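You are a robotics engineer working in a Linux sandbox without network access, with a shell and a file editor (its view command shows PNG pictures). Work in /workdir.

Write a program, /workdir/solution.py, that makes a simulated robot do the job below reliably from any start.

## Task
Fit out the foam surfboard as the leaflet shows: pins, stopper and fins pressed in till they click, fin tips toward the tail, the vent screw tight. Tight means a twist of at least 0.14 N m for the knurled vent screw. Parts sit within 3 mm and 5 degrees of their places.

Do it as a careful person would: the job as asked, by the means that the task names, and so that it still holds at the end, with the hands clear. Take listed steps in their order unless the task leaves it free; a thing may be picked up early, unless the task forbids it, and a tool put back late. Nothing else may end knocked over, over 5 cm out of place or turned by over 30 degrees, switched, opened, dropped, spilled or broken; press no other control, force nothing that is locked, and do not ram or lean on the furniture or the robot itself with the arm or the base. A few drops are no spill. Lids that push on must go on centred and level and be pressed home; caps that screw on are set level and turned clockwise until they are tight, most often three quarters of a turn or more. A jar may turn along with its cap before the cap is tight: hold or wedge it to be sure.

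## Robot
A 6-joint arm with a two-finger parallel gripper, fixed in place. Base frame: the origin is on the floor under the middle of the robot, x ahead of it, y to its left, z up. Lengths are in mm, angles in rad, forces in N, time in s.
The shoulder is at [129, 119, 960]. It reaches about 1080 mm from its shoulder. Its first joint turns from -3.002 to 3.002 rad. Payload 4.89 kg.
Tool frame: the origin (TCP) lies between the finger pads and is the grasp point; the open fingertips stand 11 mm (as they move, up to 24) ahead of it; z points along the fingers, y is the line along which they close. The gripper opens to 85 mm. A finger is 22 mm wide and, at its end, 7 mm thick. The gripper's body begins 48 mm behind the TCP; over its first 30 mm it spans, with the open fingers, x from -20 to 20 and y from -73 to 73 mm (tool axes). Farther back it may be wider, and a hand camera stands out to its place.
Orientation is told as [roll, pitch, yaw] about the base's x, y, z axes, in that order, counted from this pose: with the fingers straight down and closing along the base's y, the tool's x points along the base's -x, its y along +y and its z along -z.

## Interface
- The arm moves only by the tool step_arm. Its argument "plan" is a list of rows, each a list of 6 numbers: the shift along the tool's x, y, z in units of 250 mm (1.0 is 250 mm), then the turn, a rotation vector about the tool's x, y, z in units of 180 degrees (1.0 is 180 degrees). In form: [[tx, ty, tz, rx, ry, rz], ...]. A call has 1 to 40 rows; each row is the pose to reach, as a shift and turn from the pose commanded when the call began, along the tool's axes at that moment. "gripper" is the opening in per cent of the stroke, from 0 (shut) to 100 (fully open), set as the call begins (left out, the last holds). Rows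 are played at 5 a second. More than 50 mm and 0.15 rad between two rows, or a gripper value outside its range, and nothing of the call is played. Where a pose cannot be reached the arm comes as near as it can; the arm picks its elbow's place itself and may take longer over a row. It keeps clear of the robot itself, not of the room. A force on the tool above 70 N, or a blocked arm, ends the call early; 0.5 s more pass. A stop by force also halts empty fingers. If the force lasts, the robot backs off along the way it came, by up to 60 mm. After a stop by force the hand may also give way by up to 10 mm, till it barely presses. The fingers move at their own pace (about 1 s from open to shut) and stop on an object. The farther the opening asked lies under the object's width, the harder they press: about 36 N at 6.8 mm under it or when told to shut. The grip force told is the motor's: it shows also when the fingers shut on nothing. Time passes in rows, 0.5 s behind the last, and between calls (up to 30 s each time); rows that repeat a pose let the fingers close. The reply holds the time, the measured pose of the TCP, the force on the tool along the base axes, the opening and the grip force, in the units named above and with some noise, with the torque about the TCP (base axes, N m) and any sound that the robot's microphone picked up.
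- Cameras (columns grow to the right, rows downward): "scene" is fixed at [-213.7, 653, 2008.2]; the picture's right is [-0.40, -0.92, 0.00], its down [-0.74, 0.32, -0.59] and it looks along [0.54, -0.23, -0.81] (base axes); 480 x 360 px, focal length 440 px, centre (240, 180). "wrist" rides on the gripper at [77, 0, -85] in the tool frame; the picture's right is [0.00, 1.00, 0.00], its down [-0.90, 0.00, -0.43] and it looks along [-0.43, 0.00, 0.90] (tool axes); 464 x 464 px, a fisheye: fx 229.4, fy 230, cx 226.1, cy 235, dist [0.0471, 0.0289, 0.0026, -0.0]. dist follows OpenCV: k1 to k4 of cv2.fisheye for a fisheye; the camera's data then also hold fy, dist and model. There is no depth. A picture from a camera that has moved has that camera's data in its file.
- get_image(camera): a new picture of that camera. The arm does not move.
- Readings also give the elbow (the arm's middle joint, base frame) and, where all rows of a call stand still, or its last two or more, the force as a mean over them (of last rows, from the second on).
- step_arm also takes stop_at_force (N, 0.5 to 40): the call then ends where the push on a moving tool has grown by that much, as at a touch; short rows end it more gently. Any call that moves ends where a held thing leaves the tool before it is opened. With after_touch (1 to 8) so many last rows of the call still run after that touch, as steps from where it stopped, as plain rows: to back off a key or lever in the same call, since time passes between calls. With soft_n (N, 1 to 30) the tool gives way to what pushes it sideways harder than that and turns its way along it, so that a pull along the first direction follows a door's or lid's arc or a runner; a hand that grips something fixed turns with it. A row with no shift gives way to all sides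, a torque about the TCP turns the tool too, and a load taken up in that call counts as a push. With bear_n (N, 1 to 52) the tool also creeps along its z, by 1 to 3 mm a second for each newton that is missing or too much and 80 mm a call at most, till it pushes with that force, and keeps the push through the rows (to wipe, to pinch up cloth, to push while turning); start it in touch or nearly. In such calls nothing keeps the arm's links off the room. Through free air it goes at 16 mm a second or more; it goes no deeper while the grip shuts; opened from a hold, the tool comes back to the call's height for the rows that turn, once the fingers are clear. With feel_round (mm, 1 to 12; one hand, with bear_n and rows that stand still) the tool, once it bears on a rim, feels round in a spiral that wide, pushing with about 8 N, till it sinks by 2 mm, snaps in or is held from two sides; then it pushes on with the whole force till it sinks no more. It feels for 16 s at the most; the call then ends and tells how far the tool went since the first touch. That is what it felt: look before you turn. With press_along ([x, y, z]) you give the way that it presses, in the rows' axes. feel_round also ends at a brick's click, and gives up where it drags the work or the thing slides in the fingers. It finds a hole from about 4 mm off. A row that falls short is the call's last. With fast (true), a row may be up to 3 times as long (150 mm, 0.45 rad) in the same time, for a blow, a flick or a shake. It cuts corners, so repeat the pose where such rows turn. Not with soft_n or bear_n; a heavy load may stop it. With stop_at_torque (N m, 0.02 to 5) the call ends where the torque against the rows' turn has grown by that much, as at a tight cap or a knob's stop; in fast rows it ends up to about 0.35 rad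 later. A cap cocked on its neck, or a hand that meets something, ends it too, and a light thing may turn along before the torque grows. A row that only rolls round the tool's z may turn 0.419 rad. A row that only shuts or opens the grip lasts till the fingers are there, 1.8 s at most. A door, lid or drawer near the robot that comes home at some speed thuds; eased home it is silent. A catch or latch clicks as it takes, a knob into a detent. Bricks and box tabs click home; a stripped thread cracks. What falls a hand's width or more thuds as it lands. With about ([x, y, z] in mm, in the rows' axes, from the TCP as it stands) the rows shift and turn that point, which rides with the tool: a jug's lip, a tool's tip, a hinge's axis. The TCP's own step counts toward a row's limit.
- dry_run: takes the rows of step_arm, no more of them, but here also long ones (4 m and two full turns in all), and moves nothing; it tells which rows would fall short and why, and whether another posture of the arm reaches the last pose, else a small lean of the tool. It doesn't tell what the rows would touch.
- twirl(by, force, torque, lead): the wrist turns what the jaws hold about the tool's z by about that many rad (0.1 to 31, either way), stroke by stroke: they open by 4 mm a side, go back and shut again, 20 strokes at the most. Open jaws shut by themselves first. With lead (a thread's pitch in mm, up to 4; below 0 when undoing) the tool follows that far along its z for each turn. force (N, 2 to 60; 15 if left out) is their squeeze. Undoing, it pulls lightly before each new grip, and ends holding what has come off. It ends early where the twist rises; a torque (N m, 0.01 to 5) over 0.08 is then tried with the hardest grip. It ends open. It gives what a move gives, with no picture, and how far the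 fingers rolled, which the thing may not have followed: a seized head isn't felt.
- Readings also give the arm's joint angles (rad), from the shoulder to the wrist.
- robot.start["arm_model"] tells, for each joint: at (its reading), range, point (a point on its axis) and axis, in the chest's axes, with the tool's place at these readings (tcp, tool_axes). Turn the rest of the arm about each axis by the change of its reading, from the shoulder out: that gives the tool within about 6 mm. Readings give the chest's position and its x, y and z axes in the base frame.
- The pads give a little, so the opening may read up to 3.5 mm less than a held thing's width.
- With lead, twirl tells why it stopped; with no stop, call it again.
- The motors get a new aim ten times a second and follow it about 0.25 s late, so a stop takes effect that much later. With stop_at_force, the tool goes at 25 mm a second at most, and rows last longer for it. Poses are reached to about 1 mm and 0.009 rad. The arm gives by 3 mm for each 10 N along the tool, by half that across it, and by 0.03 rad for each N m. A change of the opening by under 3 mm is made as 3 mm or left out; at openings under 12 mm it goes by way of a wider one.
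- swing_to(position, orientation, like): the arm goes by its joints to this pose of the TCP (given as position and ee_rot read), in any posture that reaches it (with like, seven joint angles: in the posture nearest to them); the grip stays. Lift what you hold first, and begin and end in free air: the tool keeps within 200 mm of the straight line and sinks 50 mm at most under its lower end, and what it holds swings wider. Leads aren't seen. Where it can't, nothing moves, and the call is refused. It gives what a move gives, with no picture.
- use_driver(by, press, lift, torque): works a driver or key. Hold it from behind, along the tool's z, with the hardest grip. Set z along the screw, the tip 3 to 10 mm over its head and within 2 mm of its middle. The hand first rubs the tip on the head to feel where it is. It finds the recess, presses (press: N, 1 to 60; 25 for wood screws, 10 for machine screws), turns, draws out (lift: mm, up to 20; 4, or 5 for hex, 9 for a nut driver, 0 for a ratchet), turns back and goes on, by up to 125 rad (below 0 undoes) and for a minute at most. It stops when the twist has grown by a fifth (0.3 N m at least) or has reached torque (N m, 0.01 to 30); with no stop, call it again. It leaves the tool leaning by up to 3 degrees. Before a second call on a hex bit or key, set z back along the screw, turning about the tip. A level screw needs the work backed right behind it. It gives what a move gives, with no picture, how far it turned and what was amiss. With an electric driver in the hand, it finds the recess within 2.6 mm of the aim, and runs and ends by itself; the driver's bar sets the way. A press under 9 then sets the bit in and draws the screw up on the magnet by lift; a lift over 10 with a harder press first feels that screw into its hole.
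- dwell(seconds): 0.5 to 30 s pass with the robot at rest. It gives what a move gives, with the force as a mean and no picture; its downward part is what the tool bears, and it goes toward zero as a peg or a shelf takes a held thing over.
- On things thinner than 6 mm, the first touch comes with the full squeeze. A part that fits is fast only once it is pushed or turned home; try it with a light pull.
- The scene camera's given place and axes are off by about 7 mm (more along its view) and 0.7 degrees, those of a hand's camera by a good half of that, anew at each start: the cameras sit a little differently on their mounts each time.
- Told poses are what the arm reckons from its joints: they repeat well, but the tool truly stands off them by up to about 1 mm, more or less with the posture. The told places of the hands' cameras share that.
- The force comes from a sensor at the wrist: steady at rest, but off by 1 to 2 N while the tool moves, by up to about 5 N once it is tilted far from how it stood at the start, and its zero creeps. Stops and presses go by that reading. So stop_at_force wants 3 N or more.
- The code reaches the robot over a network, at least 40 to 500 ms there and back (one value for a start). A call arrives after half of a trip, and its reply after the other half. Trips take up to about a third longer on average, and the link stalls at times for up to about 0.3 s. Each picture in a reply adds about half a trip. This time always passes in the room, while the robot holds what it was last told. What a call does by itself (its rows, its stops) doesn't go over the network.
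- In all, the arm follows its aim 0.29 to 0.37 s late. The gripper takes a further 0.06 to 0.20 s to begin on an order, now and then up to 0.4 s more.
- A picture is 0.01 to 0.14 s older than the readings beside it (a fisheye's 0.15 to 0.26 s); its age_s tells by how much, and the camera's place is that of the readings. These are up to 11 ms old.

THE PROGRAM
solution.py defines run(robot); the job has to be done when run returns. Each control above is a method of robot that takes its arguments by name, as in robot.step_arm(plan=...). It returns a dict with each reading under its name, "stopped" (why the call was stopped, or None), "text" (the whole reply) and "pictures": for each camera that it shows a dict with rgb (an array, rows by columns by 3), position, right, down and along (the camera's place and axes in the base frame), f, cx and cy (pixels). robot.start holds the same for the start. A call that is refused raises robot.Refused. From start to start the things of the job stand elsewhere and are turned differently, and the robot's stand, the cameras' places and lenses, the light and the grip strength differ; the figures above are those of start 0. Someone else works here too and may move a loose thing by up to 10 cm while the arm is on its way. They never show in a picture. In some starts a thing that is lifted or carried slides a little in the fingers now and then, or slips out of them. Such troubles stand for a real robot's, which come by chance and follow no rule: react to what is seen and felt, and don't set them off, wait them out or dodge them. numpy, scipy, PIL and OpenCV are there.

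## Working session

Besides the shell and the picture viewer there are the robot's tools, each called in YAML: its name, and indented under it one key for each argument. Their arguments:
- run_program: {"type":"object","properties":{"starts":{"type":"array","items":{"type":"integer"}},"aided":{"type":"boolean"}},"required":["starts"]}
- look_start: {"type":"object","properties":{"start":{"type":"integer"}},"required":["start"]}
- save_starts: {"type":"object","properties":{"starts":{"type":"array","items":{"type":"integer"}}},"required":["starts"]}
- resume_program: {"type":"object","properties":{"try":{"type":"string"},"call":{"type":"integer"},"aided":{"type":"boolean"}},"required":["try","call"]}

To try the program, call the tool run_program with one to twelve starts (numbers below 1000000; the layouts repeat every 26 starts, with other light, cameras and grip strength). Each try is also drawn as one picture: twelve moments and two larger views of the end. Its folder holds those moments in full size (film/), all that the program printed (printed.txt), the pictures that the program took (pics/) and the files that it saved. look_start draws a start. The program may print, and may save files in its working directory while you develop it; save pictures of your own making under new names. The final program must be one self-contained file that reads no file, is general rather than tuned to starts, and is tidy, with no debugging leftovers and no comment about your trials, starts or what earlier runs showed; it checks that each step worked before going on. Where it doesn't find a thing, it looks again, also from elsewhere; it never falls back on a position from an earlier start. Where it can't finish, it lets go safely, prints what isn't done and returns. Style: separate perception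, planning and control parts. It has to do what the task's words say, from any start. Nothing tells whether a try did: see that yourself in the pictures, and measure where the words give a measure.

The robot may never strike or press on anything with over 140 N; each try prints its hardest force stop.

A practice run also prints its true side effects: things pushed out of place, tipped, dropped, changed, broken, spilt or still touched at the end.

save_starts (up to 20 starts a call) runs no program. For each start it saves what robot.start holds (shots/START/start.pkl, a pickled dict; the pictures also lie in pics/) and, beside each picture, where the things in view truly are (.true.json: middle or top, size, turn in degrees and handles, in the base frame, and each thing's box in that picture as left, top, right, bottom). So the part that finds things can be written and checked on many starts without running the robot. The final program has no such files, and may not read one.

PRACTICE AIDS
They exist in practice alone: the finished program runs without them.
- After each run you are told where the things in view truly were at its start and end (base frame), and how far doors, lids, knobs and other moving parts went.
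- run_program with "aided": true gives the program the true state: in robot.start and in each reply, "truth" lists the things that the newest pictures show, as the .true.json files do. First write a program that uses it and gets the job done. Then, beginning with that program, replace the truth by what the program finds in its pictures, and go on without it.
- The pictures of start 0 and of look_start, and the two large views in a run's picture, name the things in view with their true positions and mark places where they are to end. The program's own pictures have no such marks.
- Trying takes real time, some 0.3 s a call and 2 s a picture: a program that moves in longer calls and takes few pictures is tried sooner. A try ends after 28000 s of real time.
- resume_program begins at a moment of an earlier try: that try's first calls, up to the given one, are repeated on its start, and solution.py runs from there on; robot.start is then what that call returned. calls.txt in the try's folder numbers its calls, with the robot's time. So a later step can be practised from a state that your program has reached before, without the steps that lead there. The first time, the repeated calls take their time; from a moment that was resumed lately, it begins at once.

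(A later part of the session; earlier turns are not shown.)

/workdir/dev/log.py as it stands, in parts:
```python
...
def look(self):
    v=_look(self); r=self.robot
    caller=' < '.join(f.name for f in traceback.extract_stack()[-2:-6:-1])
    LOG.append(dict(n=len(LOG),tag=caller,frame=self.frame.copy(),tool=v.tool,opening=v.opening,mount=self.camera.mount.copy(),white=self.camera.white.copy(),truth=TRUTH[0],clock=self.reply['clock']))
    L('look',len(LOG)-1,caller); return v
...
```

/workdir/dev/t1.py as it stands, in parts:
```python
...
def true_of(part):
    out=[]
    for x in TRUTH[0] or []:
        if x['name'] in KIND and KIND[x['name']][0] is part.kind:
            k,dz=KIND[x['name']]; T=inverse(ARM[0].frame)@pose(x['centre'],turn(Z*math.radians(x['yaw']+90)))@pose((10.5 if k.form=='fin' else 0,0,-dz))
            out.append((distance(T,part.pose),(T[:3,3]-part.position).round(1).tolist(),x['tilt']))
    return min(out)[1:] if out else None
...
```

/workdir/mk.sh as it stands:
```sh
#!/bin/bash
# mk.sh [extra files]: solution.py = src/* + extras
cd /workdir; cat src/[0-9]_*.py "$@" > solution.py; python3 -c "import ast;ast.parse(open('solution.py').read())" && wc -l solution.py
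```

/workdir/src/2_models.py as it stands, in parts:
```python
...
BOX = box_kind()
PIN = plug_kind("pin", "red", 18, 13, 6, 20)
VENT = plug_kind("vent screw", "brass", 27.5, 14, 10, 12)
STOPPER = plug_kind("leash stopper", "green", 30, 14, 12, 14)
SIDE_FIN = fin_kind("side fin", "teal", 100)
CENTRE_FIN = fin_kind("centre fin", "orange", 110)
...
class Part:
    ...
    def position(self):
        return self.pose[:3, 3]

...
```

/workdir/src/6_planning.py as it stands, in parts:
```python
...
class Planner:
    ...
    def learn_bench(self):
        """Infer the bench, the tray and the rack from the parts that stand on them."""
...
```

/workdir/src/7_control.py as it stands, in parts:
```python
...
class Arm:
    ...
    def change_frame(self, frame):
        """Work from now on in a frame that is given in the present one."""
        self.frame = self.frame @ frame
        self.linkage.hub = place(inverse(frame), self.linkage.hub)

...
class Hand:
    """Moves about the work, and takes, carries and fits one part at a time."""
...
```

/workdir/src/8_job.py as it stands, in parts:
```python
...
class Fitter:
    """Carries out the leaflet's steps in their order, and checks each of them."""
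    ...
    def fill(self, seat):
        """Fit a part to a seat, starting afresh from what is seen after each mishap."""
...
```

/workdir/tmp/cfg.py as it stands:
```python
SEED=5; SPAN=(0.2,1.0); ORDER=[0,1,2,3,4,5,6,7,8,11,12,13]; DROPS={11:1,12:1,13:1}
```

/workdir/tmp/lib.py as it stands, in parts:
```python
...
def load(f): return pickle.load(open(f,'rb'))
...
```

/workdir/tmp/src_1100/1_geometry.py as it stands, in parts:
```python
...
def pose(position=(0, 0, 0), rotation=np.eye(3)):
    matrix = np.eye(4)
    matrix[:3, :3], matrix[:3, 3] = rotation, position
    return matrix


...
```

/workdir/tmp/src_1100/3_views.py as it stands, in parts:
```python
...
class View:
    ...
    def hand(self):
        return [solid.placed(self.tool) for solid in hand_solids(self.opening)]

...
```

run_program:
  starts: [400,401,402,403,404,405,406,407,408,409,410,411]
  aided: false

```text
start 400: the program ran to its end; ended at 1184 s after 571 calls; force stops 0; side effects: none; picture: runs/047_start400/film.png
truly, at the start (base frame, mm): fin box middle [639.0, 72.0, 752.0], turned -96.0 degrees; fin box middle [562.0, 152.0, 752.0], turned -93.0 degrees; fin box middle [560.0, 290.0, 752.0], turned -99.0 degrees; push pin middle [541.0, -395.0, 765.0], turned -90.0 degrees; push pin middle [541.0, -455.0, 765.0], turned -90.0 degrees; push pin middle [591.0, -395.0, 765.0], turned -90.0 degrees; push pin middle [591.0, -455.0, 765.0], turned -90.0 degrees; push pin middle [641.0, -395.0, 765.0], turned -90.0 degrees; push pin middle [641.0, -455.0, 765.0], turned -90.0 degrees; knurled vent screw middle [696.0, -395.0, 769.0], turned -90.0 degrees; leash stopper middle [696.0, -455.0, 768.0], turned -90.0 degrees; centre fin middle [721.0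, 250.0, 810.0], turned -90.0 degrees; side fin middle [721.0, 190.0, 805.0], turned -90.0 degrees; side fin middle [721.0, 130.0, 805.0], turned -90.0 degrees
truly, at the end (base frame, mm): fin box middle [711.0, -252.0, 826.0], turned -90.0 degrees; fin box middle [591.0, -130.0, 826.0], turned -90.0 degrees; fin box middle [711.0, -8.0, 826.0], turned -90.0 degrees; push pin middle [527.0, -130.0, 835.0], turned -90.0 degrees; push pin middle [775.0, -252.0, 835.0], turned -90.0 degrees; push pin middle [647.0, -8.0, 835.0], turned -91.0 degrees; push pin middle [647.0, -252.0, 835.0], turned -90.0 degrees; push pin middle [655.0, -130.0, 835.0], turned -90.0 degrees; push pin middle [775.0, -8.0, 835.0], turned -90.0 degrees; knurled vent screw middle [746.0, -130.0, 831.0], turned -87.0 degrees; leash stopper middle [551.0, -210.0, 830.0], turned -90.0 degrees; centre fin middle [581.0, -130.0, 886.0], turned -90.0 degrees; side fin middle [701.0, -8.0, 881.0], turned -90.0 degrees; side fin middle [701.0, -252.0, 881.0], turned -90.0 degrees
The board is fitted out.

start 401: the program ran to its end; ended at 967 s after 572 calls; force stops 0; side effects: none; picture: runs/047_start401/film.png
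truly, at the start (base frame, mm): fin box middle [675.0, 55.0, 752.0], turned -88.0 degrees; fin box middle [650.0, 132.0, 752.0], turned -79.0 degrees; fin box middle [644.0, 231.0, 752.0], turned -88.0 degrees; push pin middle [641.0, -395.0, 765.0], turned -90.0 degrees; push pin middle [641.0, -455.0, 765.0], turned -90.0 degrees; push pin middle [691.0, -395.0, 765.0], turned -90.0 degrees; push pin middle [691.0, -455.0, 765.0], turned -90.0 degrees; push pin middle [741.0, -395.0, 765.0], turned -90.0 degrees; push pin middle [741.0, -455.0, 765.0], turned -90.0 degrees; knurled vent screw middle [796.0, -395.0, 769.0], turned -90.0 degrees; leash stopper middle [796.0, -455.0, 768.0], turned -90.0 degrees; centre fin middle [821.0, 250.0, 810.0], turned -90.0 degrees; side fin middle [821.0, 190.0, 805.0], turned -90.0 degrees; side fin middle [821.0, 130.0, 805.0], turned -90.0 degrees
truly, at the end (base frame, mm): fin box middle [811.0, -253.0, 826.0], turned -90.0 degrees; fin box middle [691.0, -130.0, 826.0], turned -90.0 degrees; fin box middle [811.0, -8.0, 826.0], turned -90.0 degrees; push pin middle [627.0, -130.0, 835.0], turned -90.0 degrees; push pin middle [875.0, -252.0, 835.0], turned -90.0 degrees; push pin middle [747.0, -8.0, 835.0], turned -91.0 degrees; push pin middle [747.0, -252.0, 835.0], turned -90.0 degrees; push pin middle [755.0, -130.0, 835.0], turned -90.0 degrees; push pin middle [875.0, -8.0, 835.0], turned -90.0 degrees; knurled vent screw middle [846.0, -130.0, 831.0], turned -88.0 degrees; leash stopper middle [651.0, -210.0, 830.0], turned -90.0 degrees; centre fin middle [681.0, -130.0, 886.0], turned -90.0 degrees; side fin middle [801.0, -8.0, 881.0], turned -90.0 degrees; side fin middle [801.0, -252.0, 881.0], turned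 -90.0 degrees
The board is fitted out.

start 402: the program ran to its end; ended at 946 s after 547 calls; force stops 0; side effects: none; picture: runs/047_start402/film.png
truly, at the start (base frame, mm): fin box middle [386.0, 554.0, 752.0], turned -45.0 degrees; fin box middle [331.0, 597.0, 752.0], turned -44.0 degrees; fin box middle [280.0, 637.0, 752.0], turned -45.0 degrees; push pin middle [732.0, 174.0, 765.0], turned -45.0 degrees; push pin middle [775.0, 132.0, 765.0], turned -45.0 degrees; push pin middle [768.0, 210.0, 765.0], turned -45.0 degrees; push pin middle [810.0, 167.0, 765.0], turned -45.0 degrees; push pin middle [803.0, 245.0, 765.0], turned -45.0 degrees; push pin middle [846.0, 203.0, 765.0], turned -45.0 degrees; knurled vent screw middle [842.0, 284.0, 769.0], turned -45.0 degrees; leash stopper middle [884.0, 241.0, 768.0], turned -45.0 degrees; centre fin middle [403.0, 757.0, 810.0], turned -45.0 degrees; side fin middle [446.0, 715.0, 805.0], turned -45.0 degrees; side fin middle [488.0, 673.0, 805.0], turned -45.0 degrees
truly, at the end (base frame, mm): fin box middle [580.0, 397.0, 826.0], turned -45.0 degrees; fin box middle [579.0, 568.0, 826.0], turned -45.0 degrees; fin box middle [752.0, 396.0, 826.0], turned -45.0 degrees; push pin middle [535.0, 352.0, 835.0], turned -44.0 degrees; push pin middle [797.0, 441.0, 835.0], turned -45.0 degrees; push pin middle [534.0, 523.0, 835.0], turned -45.0 degrees; push pin middle [706.0, 350.0, 835.0], turned -45.0 degrees; push pin middle [626.0, 442.0, 835.0], turned -45.0 degrees; push pin middle [624.0, 613.0, 835.0], turned -45.0 degrees; knurled vent screw middle [690.0, 507.0, 831.0], turned -43.0 degrees; leash stopper middle [609.0, 312.0, 830.0], turned -45.0 degrees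; centre fin middle [573.0, 390.0, 886.0], turned -45.0 degrees; side fin middle [572.0, 561.0, 881.0], turned -45.0 degrees; side fin middle [744.0, 389.0, 881.0], turned -45.0 degrees
The board is fitted out.

start 403: the program ran to its end; ended at 1984 s after 1019 calls; force stops 0; side effects: none; picture: runs/047_start403/film.png
truly, at the start (base frame, mm): fin box middle [385.0, 540.0, 752.0], turned -39.0 degrees; fin box middle [344.0, 598.0, 752.0], turned -45.0 degrees; fin box middle [292.0, 632.0, 752.0], turned -43.0 degrees; push pin middle [733.0, 174.0, 765.0], turned -45.0 degrees; push pin middle [775.0, 132.0, 765.0], turned -45.0 degrees; push pin middle [768.0, 209.0, 765.0], turned -45.0 degrees; push pin middle [810.0, 167.0, 765.0], turned -45.0 degrees; push pin middle [803.0, 245.0, 765.0], turned -45.0 degrees; push pin middle [846.0, 202.0, 765.0], turned -45.0 degrees; knurled vent screw middle [842.0, 284.0, 769.0], turned -45.0 degrees; leash stopper middle [885.0, 241.0, 768.0], turned -45.0 degrees; centre fin middle [404.0, 757.0, 810.0], turned -45.0 degrees; side fin middle [446.0, 715.0, 805.0], turned -45.0 degrees; side fin middle [489.0, 672.0, 805.0], turned -45.0 degrees
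truly, at the end (base frame, mm): fin box middle [580.0, 397.0, 826.0], turned -45.0 degrees; fin box middle [579.0, 568.0, 826.0], turned -45.0 degrees; fin box middle [751.0, 395.0, 826.0], turned -45.0 degrees; push pin middle [535.0, 351.0, 835.0], turned -45.0 degrees; push pin middle [797.0, 441.0, 835.0], turned -45.0 degrees; push pin middle [534.0, 523.0, 835.0], turned -45.0 degrees; push pin middle [706.0, 350.0, 835.0], turned -21.0 degrees; push pin middle [626.0, 442.0, 835.0], turned -45.0 degrees; push pin middle [624.0, 613.0, 835.0], turned -45.0 degrees; leash stopper middle [609.0, 312.0, 830.0], turned -45.0 degrees; centre fin middle [552.0, 365.0, 880.0], turned -43.0 degrees; side fin middle [572.0, 561.0, 881.0], turned -45.0 degrees; side fin middle [745.0, 388.0, 881.0], turned -45.0 degrees
centre fin: the centre fin went in aslant
centre fin: the centre fin is not where it was
centre fin: the centre fin is not where it was
centre fin: the centre fin is not where it was
centre fin: the centre fin is not where it was
centre fin: the centre fin is not where it was
Stopped: not found: centre fin
Not done: centre fin

start 404: the program ran to its end; ended at 1209 s after 573 calls; force stops 0; side effects: none; picture: runs/047_start404/film.png
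truly, at the start (base frame, mm): fin box middle [582.0, -474.0, 752.0], turned -147.0 degrees; fin box middle [576.0, -345.0, 752.0], turned -145.0 degrees; fin box middle [658.0, -259.0, 752.0], turned -117.0 degrees; push pin middle [174.0, -733.0, 765.0], turned -135.0 degrees; push pin middle [132.0, -775.0, 765.0], turned -135.0 degrees; push pin middle [209.0, -768.0, 765.0], turned -135.0 degrees; push pin middle [167.0, -810.0, 765.0], turned -135.0 degrees; push pin middle [245.0, -803.0, 765.0], turned -135.0 degrees; push pin middle [202.0, -846.0, 765.0], turned -135.0 degrees; knurled vent screw middle [284.0, -842.0, 769.0], turned -135.0 degrees; leash stopper middle [241.0, -885.0, 768.0], turned -135.0 degrees; centre fin middle [757.0, -404.0, 810.0], turned -135.0 degrees; side fin middle [715.0, -446.0, 805.0], turned -135.0 degrees; side fin middle [673.0, -488.0, 805.0], turned -135.0 degrees
truly, at the end (base frame, mm): fin box middle [395.0, -752.0, 826.0], turned -135.0 degrees; fin box middle [397.0, -580.0, 826.0], turned -135.0 degrees; fin box middle [568.0, -579.0, 826.0], turned -135.0 degrees; push pin middle [352.0, -535.0, 835.0], turned -135.0 degrees; push pin middle [441.0, -797.0, 835.0], turned -151.0 degrees; push pin middle [523.0, -534.0, 835.0], turned -135.0 degrees; push pin middle [350.0, -706.0, 835.0], turned -135.0 degrees; push pin middle [442.0, -626.0, 835.0], turned -135.0 degrees; push pin middle [613.0, -624.0, 835.0], turned -135.0 degrees; knurled vent screw middle [506.0, -690.0, 831.0], turned -134.0 degrees; leash stopper middle [312.0, -609.0, 830.0], turned -135.0 degrees; centre fin middle [390.0, -573.0, 886.0], turned -135.0 degrees; side fin middle [561.0, -572.0, 881.0], turned -135.0 degrees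; side fin middle [388.0, -745.0, 881.0], turned -135.0 degrees
The board is fitted out.

start 405: the program ran to its end; ended at 996 s after 574 calls; force stops 0; side effects: none; picture: runs/047_start405/film.png
truly, at the start (base frame, mm): fin box middle [648.0, 58.0, 752.0], turned -87.0 degrees; fin box middle [646.0, 141.0, 752.0], turned -95.0 degrees; fin box middle [643.0, 268.0, 752.0], turned -94.0 degrees; push pin middle [641.0, -395.0, 765.0], turned -90.0 degrees; push pin middle [641.0, -455.0, 765.0], turned -90.0 degrees; push pin middle [691.0, -395.0, 765.0], turned -90.0 degrees; push pin middle [691.0, -455.0, 765.0], turned -90.0 degrees; push pin middle [741.0, -395.0, 765.0], turned -90.0 degrees; push pin middle [741.0, -455.0, 765.0], turned -90.0 degrees; knurled vent screw middle [796.0, -395.0, 769.0], turned -90.0 degrees; leash stopper middle [796.0, -455.0, 768.0], turned -90.0 degrees; centre fin middle [821.0, 250.0, 810.0], turned -90.0 degrees; side fin middle [821.0, 190.0, 805.0], turned -90.0 degrees; side fin middle [821.0, 130.0, 805.0], turned -90.0 degrees
truly, at the end (base frame, mm): fin box middle [811.0, -252.0, 826.0], turned -90.0 degrees; fin box middle [691.0, -130.0, 826.0], turned -90.0 degrees; fin box middle [811.0, -8.0, 826.0], turned -90.0 degrees; push pin middle [627.0, -130.0, 835.0], turned -90.0 degrees; push pin middle [875.0, -252.0, 835.0], turned -90.0 degrees; push pin middle [747.0, -8.0, 835.0], turned -98.0 degrees; push pin middle [747.0, -252.0, 835.0], turned -90.0 degrees; push pin middle [755.0, -130.0, 835.0], turned -90.0 degrees; push pin middle [875.0, -8.0, 835.0], turned -90.0 degrees; knurled vent screw middle [846.0, -130.0, 831.0], turned -88.0 degrees;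 leash stopper middle [651.0, -210.0, 830.0], turned -90.0 degrees; centre fin middle [681.0, -130.0, 886.0], turned -90.0 degrees; side fin middle [801.0, -8.0, 881.0], turned -90.0 degrees; side fin middle [801.0, -252.0, 881.0], turned -90.0 degrees
The board is fitted out.

start 406: the program ran to its end; ended at 932 s after 543 calls; force stops 0; side effects: none; picture: runs/047_start406/film.png
truly, at the start (base frame, mm): fin box middle [381.0, 552.0, 752.0], turned -51.0 degrees; fin box middle [334.0, 605.0, 752.0], turned -43.0 degrees; fin box middle [282.0, 644.0, 752.0], turned -50.0 degrees; push pin middle [733.0, 174.0, 765.0], turned -45.0 degrees; push pin middle [775.0, 132.0, 765.0], turned -45.0 degrees; push pin middle [768.0, 209.0, 765.0], turned -45.0 degrees; push pin middle [810.0, 167.0, 765.0], turned -45.0 degrees; push pin middle [803.0, 245.0, 765.0], turned -45.0 degrees; push pin middle [846.0, 202.0, 765.0], turned -45.0 degrees; knurled vent screw middle [842.0, 284.0, 769.0], turned -45.0 degrees; leash stopper middle [885.0, 241.0, 768.0], turned -45.0 degrees; centre fin middle [404.0, 757.0, 810.0], turned -45.0 degrees; side fin middle [446.0, 715.0, 805.0], turned -45.0 degrees; side fin middle [489.0, 672.0, 805.0], turned -45.0 degrees
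truly, at the end (base frame, mm): fin box middle [580.0, 397.0, 826.0], turned -45.0 degrees; fin box middle [579.0, 568.0, 826.0], turned -45.0 degrees; fin box middle [752.0, 396.0, 826.0], turned -45.0 degrees; push pin middle [535.0, 351.0, 835.0], turned -32.0 degrees; push pin middle [797.0, 441.0, 835.0], turned -45.0 degrees; push pin middle [534.0, 523.0, 835.0], turned -58.0 degrees; push pin middle [706.0, 350.0, 835.0], turned -45.0 degrees; push pin middle [626.0, 442.0, 835.0], turned -46.0 degrees; push pin middle [624.0, 613.0, 835.0], turned -45.0 degrees; knurled vent screw middle [690.0, 506.0, 831.0], turned -44.0 degrees; leash stopper middle [609.0, 312.0, 830.0], turned -45.0 degrees; centre fin middle [573.0, 390.0, 886.0], turned -45.0 degrees; side fin middle [572.0, 561.0, 881.0], turned -45.0 degrees; side fin middle [745.0, 388.0, 881.0], turned -45.0 degrees
The board is fitted out.

start 407: the program ran to its end; ended at 1032 s after 568 calls; force stops 0; side effects: none; picture: runs/047_start407/film.png
truly, at the start (base frame, mm): fin box middle [515.0, -32.0, 752.0], turned -90.0 degrees; fin box middle [440.0, 69.0, 752.0], turned -90.0 degrees; fin box middle [455.0, 150.0, 752.0], turned -69.0 degrees; push pin middle [441.0, -495.0, 765.0], turned -90.0 degrees; push pin middle [441.0, -555.0, 765.0], turned -90.0 degrees; push pin middle [491.0, -495.0, 765.0], turned -90.0 degrees; push pin middle [491.0, -555.0, 765.0], turned -90.0 degrees; push pin middle [541.0, -495.0, 765.0], turned -90.0 degrees; push pin middle [541.0, -555.0, 765.0], turned -90.0 degrees; knurled vent screw middle [596.0, -495.0, 769.0], turned -90.0 degrees; leash stopper middle [596.0, -555.0, 768.0], turned -90.0 degrees; centre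 fin middle [621.0, 150.0, 810.0], turned -90.0 degrees; side fin middle [621.0, 90.0, 805.0], turned -90.0 degrees; side fin middle [621.0, 30.0, 805.0], turned -90.0 degrees
truly, at the end (base frame, mm): fin box middle [611.0, -352.0, 826.0], turned -90.0 degrees; fin box middle [491.0, -230.0, 826.0], turned -90.0 degrees; fin box middle [611.0, -108.0, 826.0], turned -90.0 degrees; push pin middle [427.0, -230.0, 835.0], turned -90.0 degrees; push pin middle [675.0, -352.0, 835.0], turned -90.0 degrees; push pin middle [547.0, -108.0, 835.0], turned -90.0 degrees; push pin middle [547.0, -352.0, 835.0], turned -90.0 degrees; push pin middle [555.0, -230.0, 835.0], turned -90.0 degrees; push pin middle [675.0, -108.0, 835.0], turned -90.0 degrees; knurled vent screw middle [646.0, -230.0, 831.0], turned -88.0 degrees; leash stopper middle [451.0, -310.0, 830.0], turned -90.0 degrees; centre fin middle [481.0, -230.0, 886.0], turned -90.0 degrees; side fin middle [601.0, -108.0, 881.0], turned -90.0 degrees; side fin middle [601.0, -352.0, 881.0], turned -90.0 degrees
The board is fitted out.

start 408: the program ran to its end; ended at 916 s after 566 calls; force stops 0; side effects: none; picture: runs/047_start408/film.png
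truly, at the start (base frame, mm): fin box middle [425.0, 511.0, 752.0], turned -39.0 degrees; fin box middle [318.0, 590.0, 752.0], turned -43.0 degrees; fin box middle [264.0, 676.0, 752.0], turned -53.0 degrees; push pin middle [732.0, 174.0, 765.0], turned -45.0 degrees; push pin middle [775.0, 132.0, 765.0], turned -45.0 degrees; push pin middle [768.0, 210.0, 765.0], turned -45.0 degrees; push pin middle [810.0, 167.0, 765.0], turned -45.0 degrees; push pin middle [803.0, 245.0, 765.0], turned -45.0 degrees; push pin middle [846.0, 203.0, 765.0], turned -45.0 degrees; knurled vent screw middle [842.0, 284.0, 769.0], turned -45.0 degrees; leash stopper middle [884.0, 241.0, 768.0], turned -45.0 degrees; centre fin middle [403.0, 757.0, 810.0], turned -45.0 degrees; side fin middle [446.0, 715.0, 805.0], turned -45.0 degrees; side fin middle [488.0, 673.0, 805.0], turned -45.0 degrees
truly, at the end (base frame, mm): fin box middle [751.0, 396.0, 826.0], turned -45.0 degrees; fin box middle [581.0, 397.0, 826.0], turned -45.0 degrees; fin box middle [579.0, 568.0, 826.0], turned -45.0 degrees; push pin middle [535.0, 352.0, 835.0], turned -45.0 degrees; push pin middle [797.0, 441.0, 835.0], turned -45.0 degrees; push pin middle [534.0, 523.0, 835.0], turned -45.0 degrees; push pin middle [706.0, 350.0, 835.0], turned -44.0 degrees; push pin middle [626.0, 442.0, 835.0], turned -45.0 degrees; push pin middle [624.0, 613.0, 835.0], turned -45.0 degrees; knurled vent screw middle [690.0, 507.0, 831.0], turned -43.0 degrees; leash stopper middle [609.0, 312.0, 830.0], turned -45.0 degrees; centre fin middle [573.0, 390.0, 886.0], turned -45.0 degrees; side fin middle [572.0, 561.0, 881.0], turned -45.0 degrees; side fin middle [744.0, 388.0, 881.0], turned -45.0 degrees
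The board is fitted out.

start 409: the program ran to its end; ended at 1032 s after 573 calls; force stops 0; side effects: none; picture: runs/047_start409/film.png
truly, at the start (base frame, mm): fin box middle [717.0, 72.0, 752.0], turned -101.0 degrees; fin box middle [667.0, 142.0, 752.0], turned -93.0 degrees; fin box middle [645.0, 243.0, 752.0], turned -91.0 degrees; push pin middle [641.0, -395.0, 765.0], turned -90.0 degrees; push pin middle [641.0, -455.0, 765.0], turned -90.0 degrees; push pin middle [691.0, -395.0, 765.0], turned -90.0 degrees; push pin middle [691.0, -455.0, 765.0], turned -90.0 degrees; push pin middle [741.0, -395.0, 765.0], turned -90.0 degrees; push pin middle [741.0, -455.0, 765.0], turned -90.0 degrees; knurled vent screw middle [796.0, -395.0, 769.0], turned -90.0 degrees; leash stopper middle [796.0, -455.0, 768.0], turned -90.0 degrees; centre fin middle [821.0, 250.0, 810.0], turned -90.0 degrees; side fin middle [821.0, 190.0, 805.0], turned -90.0 degrees; side fin middle [821.0, 130.0, 805.0], turned -90.0 degrees
truly, at the end (base frame, mm): fin box middle [811.0, -252.0, 826.0], turned -90.0 degrees; fin box middle [691.0, -130.0, 826.0], turned -90.0 degrees; fin box middle [811.0, -8.0, 826.0], turned -90.0 degrees; push pin middle [627.0, -130.0, 835.0], turned -90.0 degrees; push pin middle [875.0, -252.0, 835.0], turned -91.0 degrees; push pin middle [747.0, -8.0, 835.0], turned -90.0 degrees; push pin middle [747.0, -252.0, 835.0], turned -90.0 degrees; push pin middle [755.0, -130.0, 835.0], turned -90.0 degrees; push pin middle [875.0, -8.0, 835.0], turned -90.0 degrees; knurled vent screw middle [846.0, -130.0, 831.0], turned -89.0 degrees; leash stopper middle [651.0, -210.0, 830.0], turned -89.0 degrees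; centre fin middle [681.0, -130.0, 886.0], turned -90.0 degrees; side fin middle [801.0, -8.0, 881.0], turned -90.0 degrees; side fin middle [801.0, -252.0, 881.0], turned -90.0 degrees
The board is fitted out.

start 410: the program ran to its end; ended at 1014 s after 552 calls; force stops 0; side effects: none; picture: runs/047_start410/film.png
truly, at the start (base frame, mm): fin box middle [398.0, 519.0, 752.0], turned -51.0 degrees; fin box middle [343.0, 596.0, 752.0], turned -54.0 degrees; fin box middle [283.0, 652.0, 752.0], turned -52.0 degrees; leash stopper middle [884.0, 241.0, 768.0], turned -45.0 degrees; centre fin middle [403.0, 757.0, 810.0], turned -45.0 degrees; side fin middle [446.0, 715.0, 805.0], turned -45.0 degrees; side fin middle [488.0, 673.0, 805.0], turned -45.0 degrees
truly, at the end (base frame, mm): fin box middle [580.0, 397.0, 826.0], turned -45.0 degrees; fin box middle [579.0, 568.0, 826.0], turned -45.0 degrees; fin box middle [751.0, 395.0, 826.0], turned -45.0 degrees; push pin middle [535.0, 352.0, 835.0], turned -45.0 degrees; push pin middle [797.0, 441.0, 835.0], turned -58.0 degrees; push pin middle [534.0, 523.0, 835.0], turned -45.0 degrees; push pin middle [706.0, 350.0, 835.0], turned -45.0 degrees; push pin middle [626.0, 442.0, 835.0], turned -45.0 degrees; push pin middle [624.0, 613.0, 835.0], turned -45.0 degrees; knurled vent screw middle [690.0, 507.0, 831.0], turned -44.0 degrees; leash stopper middle [609.0, 312.0, 830.0], turned -45.0 degrees; centre fin middle [573.0, 390.0, 886.0], turned -45.0 degrees; side fin middle [572.0, 561.0, 881.0], turned -45.0 degrees; side fin middle [744.0, 389.0, 881.0], turned -45.0 degrees
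The board is fitted out.

start 411: the program ran to its end; ended at 904 s after 548 calls; force stops 0; side effects: none; picture: runs/047_start411/film.png
truly, at the start (base frame, mm): fin box middle [382.0, 524.0, 752.0], turned -46.0 degrees; fin box middle [337.0, 590.0, 752.0], turned -35.0 degrees; fin box middle [281.0, 641.0, 752.0], turned -44.0 degrees; push pin middle [733.0, 174.0, 765.0], turned -45.0 degrees; push pin middle [768.0, 209.0, 765.0], turned -45.0 degrees; push pin middle [803.0, 245.0, 765.0], turned -45.0 degrees; knurled vent screw middle [842.0, 284.0, 769.0], turned -45.0 degrees; leash stopper middle [885.0, 241.0, 768.0], turned -45.0 degrees; centre fin middle [404.0, 757.0, 810.0], turned -45.0 degrees; side fin middle [446.0, 715.0, 805.0], turned -45.0 degrees; side fin middle [489.0, 672.0, 805.0], turned -45.0 degrees
truly, at the end (base frame, mm): fin box middle [581.0, 397.0, 826.0], turned -45.0 degrees; fin box middle [579.0, 568.0, 826.0], turned -45.0 degrees; fin box middle [752.0, 395.0, 826.0], turned -45.0 degrees; push pin middle [535.0, 351.0, 835.0], turned -45.0 degrees; push pin middle [797.0, 441.0, 835.0], turned -45.0 degrees; push pin middle [534.0, 523.0, 835.0], turned -45.0 degrees; push pin middle [706.0, 350.0, 835.0], turned -45.0 degrees; push pin middle [626.0, 442.0, 835.0], turned -45.0 degrees; push pin middle [624.0, 613.0, 835.0], turned -45.0 degrees; knurled vent screw middle [690.0, 506.0, 831.0], turned -45.0 degrees; leash stopper middle [609.0, 312.0, 830.0], turned -44.0 degrees; centre fin middle [574.0, 390.0, 886.0], turned -45.0 degrees; side fin middle [572.0, 561.0, 881.0], turned -45.0 degrees; side fin middle [745.0, 388.0, 881.0], turned -46.0 degrees
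The board is fitted out.
```

```bash
cd /workdir
awk '/> fill centre fin$/{f=1} f' runs/047_start403/log.txt | grep -v "^look.*peek" | cut -c1-150 | sed -n 10,48p | grep -v "step_arm [0-9]*  t"; awk '/> fill centre fin$/{f=1} f' runs/047_start403/log.txt | grep "^look" | head -14 | cut -c1-60; cat tmp/h4.py
```

```text
 #520 step_arm 20 {'stop_at_force': 6} t 988.5 p [140.3 380.3  -3.7] F [0.1, -1.0, -0.6] T [0.15, -0.01, 0.0] w 32.0 
 #521 step_arm 3 {'stop_at_force': 6} t 990.1 p [139.8 380.  -11.8] F [0.8, 0.1, -0.2] T [0.03, 0.09, 0.0] w 32.0 
 #522 step_arm 1 {'gripper': 0.0} t 991.9 p [139.8 380.  -11.8] F [1.3, 0.4, -0.1] T [-0.03, 0.19, 0.0] w 6.4 mean force: [1.14, 0.29, -0.11]
= take centre fin [139.9, 379.9, -68.3] h-0.1 lean0.1 true-est None
 #523 step_arm 6 {'stop_at_force': 15} t 994.1 p [139.8 380.2   9.5] F [1.0, -0.6, -0.8] T [0.12, 0.15, -0.04] w 6.0 
 #529 step_arm 4 {'stop_at_force': 4} t 1005.7 p [ 0.4  0.1 97.4] F [-3.6, 4.0, 0.0] T [0.54, 0.46, 0.04] w 8.8 stopped in row 2: the force on the too
= touch_down [0.0, 0.0, 0.0] depth -17.9 true None
 #531 step_arm 3 {'stop_at_force': 4} t 1008.6 p [  1.5  -1.4 107.4] F [1.2, 0.1, 0.2] T [0.09, 0.2, -0.02] w 5.6 stopped in row 3: the force on the t
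= touch_down [0.0, 0.0, 0.0] depth -11.3 true None
 #532 step_arm 13 {'bear_n': 24} t 1012.2 p [  2.5  -3.1 107.3] F [1.0, 0.6, 22.0] T [-0.12, 0.33, -0.03] w 5.6 mean force: [0.98, 0.44, 20.73]
 #536 step_arm 3 {'stop_at_force': 4} t 1017.3 p [  1.4   1.5 100.4] F [0.2, -0.8, -0.8] T [0.15, 0.03, 0.0] w 5.6 
 #537 step_arm 4 {'stop_at_force': 4} t 1019.2 p [ 1.   1.6 92. ] F [0.8, -0.4, -0.4] T [0.08, 0.07, 0.0] w 6.0 stopped in row 4: the force on the too
= touch_down [0.0, 1.3, 0.0] depth 4.1 true None
 #538 step_arm 13 {'bear_n': 24} t 1022.8 p [ 1.1  1.2 91.1] F [-1.0, -2.8, 22.5] T [-0.09, 0.27, -0.01] w 6.0 mean force: [-1.77, -2.95, 20.72]
 #542 step_arm 3 {'stop_at_force': 4} t 1028.2 p [  1.   -0.2 100.2] F [-0.1, 1.1, -1.0] T [0.16, 0.11, 0.0] w 6.0 
 #543 step_arm 4 {'stop_at_force': 4} t 1030.0 p [ 1.1 -0.9 91.5] F [0.4, 0.0, 0.1] T [0.08, 0.11, -0.02] w 6.0 stopped in row 4: the force on the too
= touch_down [-0.0, -1.3, -0.0] depth 4.6 true None
 #544 step_arm 13 {'bear_n': 24} t 1033.6 p [ 1.2 -1.5 91.2] F [-0.6, -2.2, 22.6] T [-0.13, 0.3, -0.02] w 6.0 mean force: [-1.83, -2.41, 20.91]
 #548 step_arm 3 {'stop_at_force': 4} t 1038.6 p [  1.    3.2 107.4] F [0.9, -0.5, 0.3] T [0.12, 0.07, -0.03] w 5.6 stopped in row 3: the force on the
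= touch_down [0.0, 2.6, 0.0] depth -11.3 true None
 #549 step_arm 13 {'bear_n': 24} t 1042.3 p [  2.6   2.  106.9] F [1.2, -0.4, 23.2] T [-0.09, 0.27, -0.01] w 6.0 mean force: [0.8, -0.47, 20.52]
look 94 peek < close_views < examine < g
look 95 peek < close_views < examine < g
look 96 take < g < advance < fill
look 97 peek < close_views < examine < g
look 98 peek < close_views < examine < g
look 99 peek < scan < g < search
look 100 peek < scan < g < search
look 101 peek < scan < g < search
look 102 peek < scan < g < search
look 103 peek < scan < g < search
look 104 peek < scan < g < search
look 105 peek < scan < g < search
look 106 peek < scan < g < search
look 107 peek < scan < g < search
from lib import *
V=views_of(sys.argv[1]); ix=eval(sys.argv[2])
mont([bgr(V[i],0.75) for i in ix],'/workdir/tmp/m1.png',min(len(ix),3),1.0,ix)
```

View /workdir/runs/047_start403/film.png

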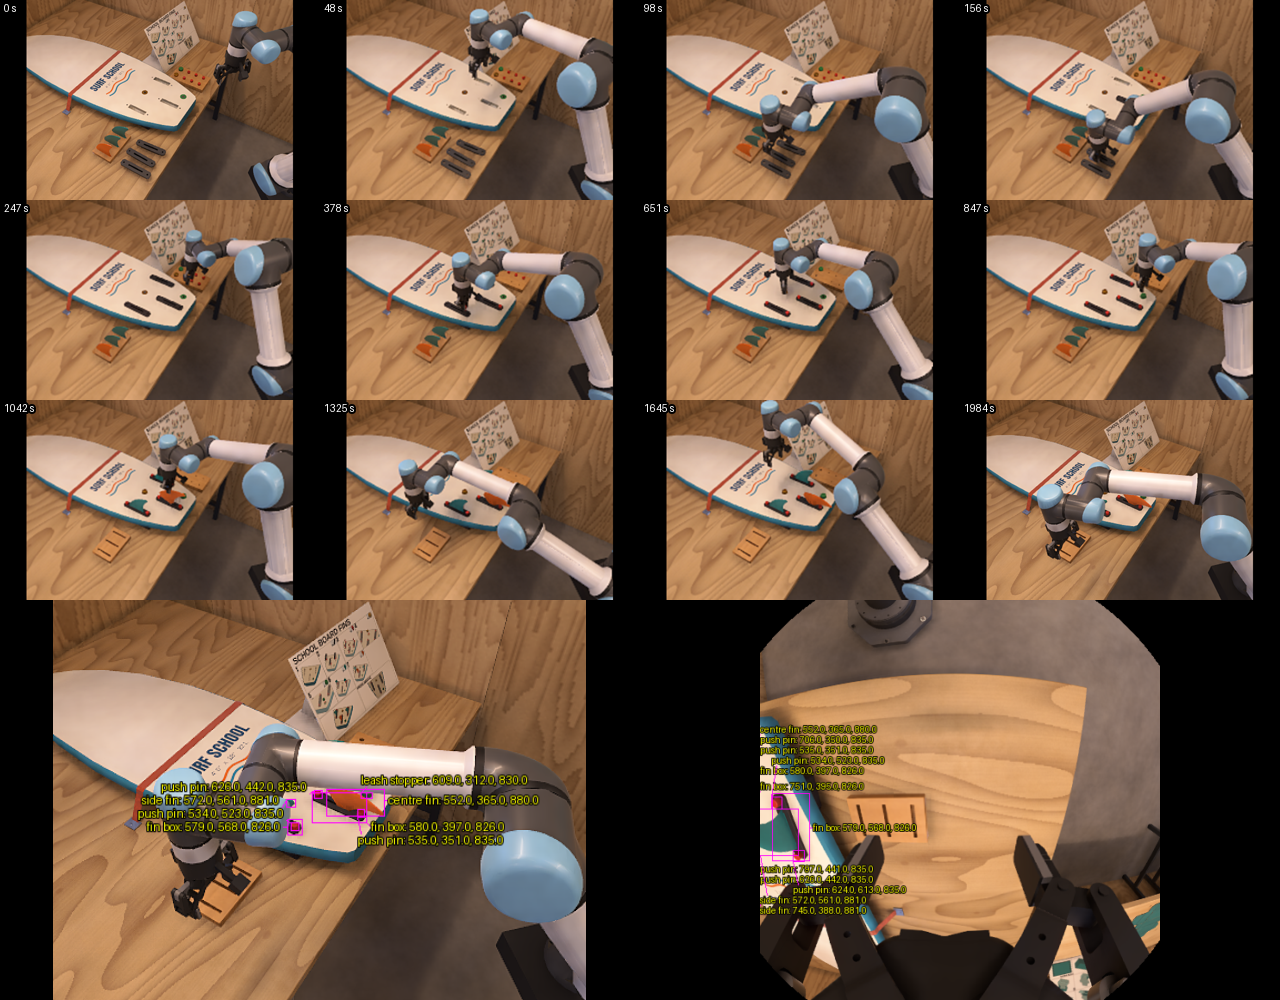

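```bash
cd /workdir && grep -E "^ #(52[3-9]|53[0-2]|55[0-9]) " runs/047_start403/log.txt | cut -c1-140; awk '/> fill centre fin$/{f=1} f' runs/047_start403/log.txt | grep -E "^(= examine|!!|> scan|> move)" | cut -c1-110 | head -24; cd tmp && python3 h4.py 047_start403 "[97,98,99]"
```

```text
 #523 step_arm 6 {'stop_at_force': 15} t 994.1 p [139.8 380.2   9.5] F [1.0, -0.6, -0.8] T [0.12, 0.15, -0.04] w 6.0 
 #524 step_arm 4  t 996.0 p [139.9 380.1 100.7] F [0.7, 0.1, -1.5] T [0.0, 0.08, -0.03] w 6.0 
 #525 step_arm 8  t 998.6 p [ -0.3 250.7 102.2] F [1.3, -0.3, -1.3] T [0.05, 0.18, -0.03] w 6.0 
 #526 step_arm 11  t 1001.8 p [ -2.    3.9 101.8] F [-4.7, 5.8, -1.6] T [0.7, 0.61, -0.03] w 7.6 
 #527 step_arm 1  t 1003.0 p [ -0.5   0.9 102.2] F [-5.9, 5.6, -0.2] T [0.67, 0.6, -0.05] w 8.4 
 #528 step_arm 2  t 1004.4 p [ 0.3 -0.5 97.2] F [-4.6, 4.8, 10.3] T [0.65, 0.79, 0.08] w 9.2 
 #529 step_arm 4 {'stop_at_force': 4} t 1005.7 p [ 0.4  0.1 97.4] F [-3.6, 4.0, 0.0] T [0.54, 0.46, 0.04] w 8.8 stopped in row 2: the force 
 #530 step_arm 2  t 1007.1 p [  1.   -2.9 107.4] F [0.6, -0.3, -0.1] T [0.01, 0.06, -0.01] w 5.6 
 #531 step_arm 3 {'stop_at_force': 4} t 1008.6 p [  1.5  -1.4 107.4] F [1.2, 0.1, 0.2] T [0.09, 0.2, -0.02] w 5.6 stopped in row 3: the forc
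 #532 step_arm 13 {'bear_n': 24} t 1012.2 p [  2.5  -3.1 107.3] F [1.0, 0.6, 22.0] T [-0.12, 0.33, -0.03] w 5.6 mean force: [0.98, 0.44, 20.
 #550 step_arm 1  t 1043.5 p [  2.1   2.7 107.1] F [2.4, 0.1, 9.5] T [0.05, 0.01, 0.01] w 6.0 
 #551 step_arm 1  t 1044.7 p [  1.5   3.4 109. ] F [1.0, -0.4, -1.0] T [0.07, 0.12, -0.03] w 6.0 
 #552 step_arm 1  t 1045.9 p [  0.6  -2.1 108.4] F [0.2, -0.2, -0.7] T [0.05, -0.01, -0.02] w 6.0 
 #553 step_arm 3 {'stop_at_force': 4} t 1047.4 p [  1.5  -2.  107.2] F [1.2, -0.7, -0.4] T [0.14, 0.11, 0.0] w 6.0 stopped in row 3: the for
 #554 step_arm 13 {'bear_n': 24} t 1051.0 p [  2.5  -2.7 106.6] F [1.6, 0.2, 23.6] T [-0.05, 0.37, -0.02] w 6.0 mean force: [1.08, 0.12, 20.
 #555 step_arm 1  t 1052.2 p [  2.   -2.6 106.8] F [1.5, -0.1, 9.5] T [0.12, 0.12, -0.02] w 6.0 
 #556 step_arm 24 {'stop_at_force': 4} t 1053.5 p [  1.9  -2.6 106.9] F [0.7, -0.4, 0.4] T [0.14, -0.06, -0.01] w 6.0 stopped in row 2: the 
 #557 step_arm 1 {'gripper': 37.6} t 1055.1 p [  0.8  -2.1 106.6] F [0.6, -1.2, -0.9] T [0.21, 0.06, 0.0] w 32.0 mean force: [0.82, -0.95, -
 #558 step_arm 3 {'stop_at_force': 12} t 1056.8 p [  0.9  -2.2 119. ] F [0.5, -0.6, -0.4] T [0.12, 0.05, -0.02] w 32.0 
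 #559 step_arm 12 {'stop_at_force': 12} t 1060.1 p [  0.8  -2.2 162.9] F [1.1, -0.8, -0.2] T [0.15, 0.13, -0.02] w 32.0 
= examine q0.96 centre fin [139.9, 379.7, -68.2] h-0.2 lean0.0 true-est None
> move fit tilt [-0.0, 0.0] yaw-0 -> [0.0, 0.0] yaw-0 at [0.0, 0.0, 8.0] w7  0s
!! examine Lost('the centre fin is not where it was')
> scan 60 -4 ['centre fin']
> scan 60 0 ['centre fin']
> scan 330 0 ['centre fin']
!! examine Lost('the centre fin is not where it was')
= examine q0.71 centre fin [462.6, 68.4, 19.8] h32.0 lean82.4 true-est None
!! examine Lost('the centre fin is not where it was')
> scan 463 68 ['centre fin']
= examine q0.75 centre fin [456.1, 106.2, 22.7] h-26.1 lean84.8 true-est None
!! examine Lost('the centre fin is not where it was')
> scan 456 106 ['centre fin']
!! examine Lost('the centre fin is not where it was')
!! examine Lost('the centre fin is not where it was')
!! examine Lost('the centre fin is not where it was')
> scan 330 0 ['centre fin']
!! examine Lost('the centre fin is not where it was')
!! examine Lost('the centre fin is not where it was')
!! examine Lost('the centre fin is not where it was')
> scan 330 330 ['centre fin']
= examine q0.90 centre fin [500.1, 250.5, -55.1] h-24.8 lean25.8 true-est None
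!! examine Lost('the centre fin is not where it was')
> scan 500 250 ['centre fin']
```

View /workdir/tmp/m1.png

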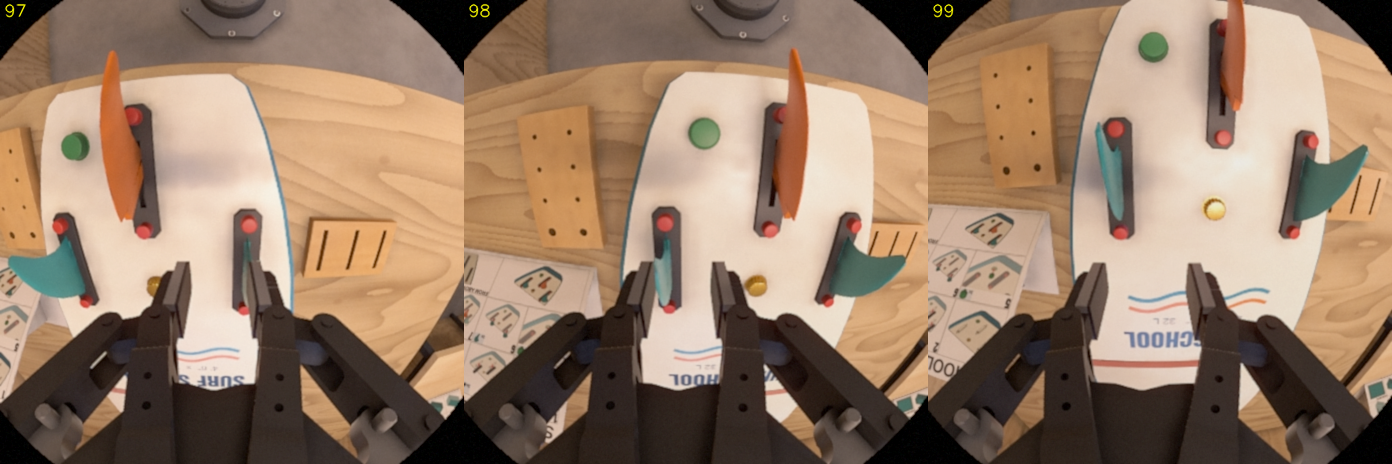

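```bash
cd /workdir
ls dev; grep -l "views.pkl" dev/*; grep -n "> fill centre fin$" -A3 runs/047_start403/log.txt runs/040_start207/log.txt runs/040_start212/log.txt | cut -c1-90
```

```text
base.py
drop.py
e1.py
e2.py
e3.py
e4.py
e5.py
e6.py
fb.py
flip.py
log.py
t1.py
tip.py
dev/log.py
runs/047_start403/log.txt:514:> fill centre fin
runs/047_start403/log.txt-515- #509 step_arm 7  t 971.9 p [172.  284.7 137.8] F [0.5, 0.0,
runs/047_start403/log.txt-516- #510 step_arm 2  t 973.2 p [172.6 284.7  64.8] F [0.8, 0.1,
runs/047_start403/log.txt-517-look 94 peek < close_views < examine < g
--
runs/040_start207/log.txt:539:> fill centre fin
runs/040_start207/log.txt-540- #535 step_arm 7  t 940.8 p [171.8 284.9 138.3] F [0.7, -0.2
runs/040_start207/log.txt-541- #536 step_arm 2  t 942.0 p [172.1 285.1  65.2] F [0.4, 0.5,
runs/040_start207/log.txt-542-look 98 peek < close_views < examine < g
--
runs/040_start212/log.txt:651:> fill centre fin
runs/040_start212/log.txt-652- #654 step_arm 7  t 1057.1 p [172.  284.3 137.8] F [-0.1, 0.
runs/040_start212/log.txt-653- #655 step_arm 2  t 1059.1 p [173.3 285.6  65.3] F [0.3, 0.1
runs/040_start212/log.txt-654-look 122 peek < close_views < examine < g
```

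```bash
cd /workdir && cat > dev/res.py <<'E'

# resume before the centre fin (development only); cfg: RUN, GX
class Start:
    def __init__(s,r):
        s.r=r; s.Refused=r.Refused
        s.start=dict(pickle.load(open('/workdir/shots/0/start.pkl','rb')))
        s.start.update({k:v for k,v in r.dwell(seconds=0.5).items() if k!='pictures'})
        s.start['pictures']=r.get_image(camera='wrist')['pictures']
    def __getattr__(s,n): return getattr(s.r,n)
def work(self):
    m=pickle.load(open('/workdir/runs/%s/views.pkl'%RUN,'rb'))[40]; A=self.hand.arm; P=self.planner
    A.change_frame(m['frame']); A.camera.mount=m['mount']; A.camera.white=m['white']
    P.parts+=[Part(PIN,pose((u,w,-62))) for u in (-50,0,50) for w in (-265,-325)]+[Part(VENT,pose((105,-265,-62))),Part(STOPPER,pose((105,-325,-62)))]
    P.parts+=[Part(SIDE_FIN,pose((140,w,-67))) for w in (260,320)]+[Part(CENTRE_FIN,pose((140,380,-67)))]+[Part(BOX,pose((0,300+50*i,-74))) for i in range(3)]
    P.learn_bench()
    for s in self.seats[:13]:
        s.part=next(p for p in P.parts if p.kind is s.kind and p.position[2]<-20); s.part.pose=s.pose
    if GX is not None:
        for k in (SIDE_FIN,CENTRE_FIN): object.__setattr__(k,'grips',(replace(k.grips[0],point=(GX,0,48)),)+k.grips[1:])
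    self.fill(self.seats[13])
Fitter.work=work
_sf=Hand.stand_fin
def stand_fin(self,seat):
    self.arm.look(); print('held true-prior',true_of(Part(self.load.kind,self.held_pose))); _sf(self,seat)
if PEEK: Hand.stand_fin=stand_fin
_run2=run
def run(robot): _run2(Start(robot))
E
echo "RUN='047_start403'; GX=0; PEEK=True" > tmp/cfg.py; ./mk.sh dev/log.py dev/t1.py tmp/cfg.py dev/res.py
```

```text
2052 solution.py
```

resume_program:
  try: "047_start403"
  call: 508
  aided: true

```text
start 403: the program ran to its end; ended at 1087 s after 72 calls; force stops 0; side effects: none; picture: runs/048_start403/film.png
truly, at the start (base frame, mm): fin box middle [385.0, 540.0, 752.0], turned -39.0 degrees; fin box middle [344.0, 598.0, 752.0], turned -45.0 degrees; fin box middle [292.0, 632.0, 752.0], turned -43.0 degrees; push pin middle [733.0, 174.0, 765.0], turned -45.0 degrees; push pin middle [775.0, 132.0, 765.0], turned -45.0 degrees; push pin middle [768.0, 209.0, 765.0], turned -45.0 degrees; push pin middle [810.0, 167.0, 765.0], turned -45.0 degrees; push pin middle [803.0, 245.0, 765.0], turned -45.0 degrees; push pin middle [846.0, 202.0, 765.0], turned -45.0 degrees; knurled vent screw middle [842.0, 284.0, 769.0], turned -45.0 degrees; leash stopper middle [885.0, 241.0, 768.0], turned -45.0 degrees; centre fin middle [404.0, 757.0, 810.0], turned -45.0 degrees; side fin middle [446.0, 715.0, 805.0], turned -45.0 degrees; side fin middle [489.0, 672.0, 805.0], turned -45.0 degrees
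truly, at the end (base frame, mm): fin box middle [581.0, 397.0, 826.0], turned -45.0 degrees; fin box middle [579.0, 568.0, 826.0], turned -45.0 degrees; fin box middle [751.0, 395.0, 826.0], turned -45.0 degrees; push pin middle [535.0, 351.0, 835.0], turned -45.0 degrees; push pin middle [797.0, 441.0, 835.0], turned -45.0 degrees; push pin middle [534.0, 523.0, 835.0], turned -45.0 degrees; push pin middle [706.0, 350.0, 835.0], turned -21.0 degrees; push pin middle [626.0, 442.0, 835.0], turned -45.0 degrees; push pin middle [624.0, 613.0, 835.0], turned -45.0 degrees; knurled vent screw middle [690.0, 506.0, 831.0], turned -45.0 degrees; leash stopper middle [609.0, 312.0, 830.0], turned -45.0 degrees; centre fin middle [573.0, 390.0, 886.0], turned -45.0 degrees; side fin middle [572.0, 561.0, 881.0], turned -45.0 degrees; side fin middle [745.0, 388.0, 881.0], turned -45.0 degrees
held true-prior ([5.1, 3.7, -22.2], 21)
centre fin: the centre fin went in aslant
held true-prior ([1.2, 0.4, 0.9], 0)
The board is fitted out.
```

```bash
cd /workdir && echo "RUN='047_start403'; GX=-9.5; PEEK=True" > tmp/cfg.py; ./mk.sh dev/log.py dev/t1.py tmp/cfg.py dev/res.py
```

```text
2052 solution.py
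```

resume_program:
  try: "047_start403"
  call: 508
  aided: true

```text
start 403: the program ran to its end; ended at 1032 s after 38 calls; force stops 0; side effects: none; picture: runs/049_start403/film.png
truly, at the start (base frame, mm): fin box middle [385.0, 540.0, 752.0], turned -39.0 degrees; fin box middle [344.0, 598.0, 752.0], turned -45.0 degrees; fin box middle [292.0, 632.0, 752.0], turned -43.0 degrees; push pin middle [733.0, 174.0, 765.0], turned -45.0 degrees; push pin middle [775.0, 132.0, 765.0], turned -45.0 degrees; push pin middle [768.0, 209.0, 765.0], turned -45.0 degrees; push pin middle [810.0, 167.0, 765.0], turned -45.0 degrees; push pin middle [803.0, 245.0, 765.0], turned -45.0 degrees; push pin middle [846.0, 202.0, 765.0], turned -45.0 degrees; knurled vent screw middle [842.0, 284.0, 769.0], turned -45.0 degrees; leash stopper middle [885.0, 241.0, 768.0], turned -45.0 degrees; centre fin middle [404.0, 757.0, 810.0], turned -45.0 degrees; side fin middle [446.0, 715.0, 805.0], turned -45.0 degrees; side fin middle [489.0, 672.0, 805.0], turned -45.0 degrees
truly, at the end (base frame, mm): fin box middle [580.0, 397.0, 826.0], turned -45.0 degrees; fin box middle [579.0, 568.0, 826.0], turned -45.0 degrees; fin box middle [751.0, 395.0, 826.0], turned -45.0 degrees; push pin middle [535.0, 351.0, 835.0], turned -45.0 degrees; push pin middle [797.0, 441.0, 835.0], turned -45.0 degrees; push pin middle [534.0, 523.0, 835.0], turned -45.0 degrees; push pin middle [706.0, 350.0, 835.0], turned -21.0 degrees; push pin middle [626.0, 442.0, 835.0], turned -45.0 degrees; push pin middle [624.0, 613.0, 835.0], turned -45.0 degrees; knurled vent screw middle [690.0, 506.0, 831.0], turned -45.0 degrees; leash stopper middle [609.0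, 312.0, 830.0], turned -45.0 degrees; centre fin middle [573.0, 390.0, 886.0], turned -45.0 degrees; side fin middle [572.0, 561.0, 881.0], turned -45.0 degrees; side fin middle [745.0, 388.0, 881.0], turned -45.0 degrees
held true-prior ([0.6, 0.2, 0.7], 0)
The board is fitted out.
```

```bash
cd /workdir; echo "RUN='040_start207'; GX=-9.5; PEEK=True" > tmp/cfg.py; ./mk.sh dev/log.py dev/t1.py tmp/cfg.py dev/res.py
```

```text
2052 solution.py
```

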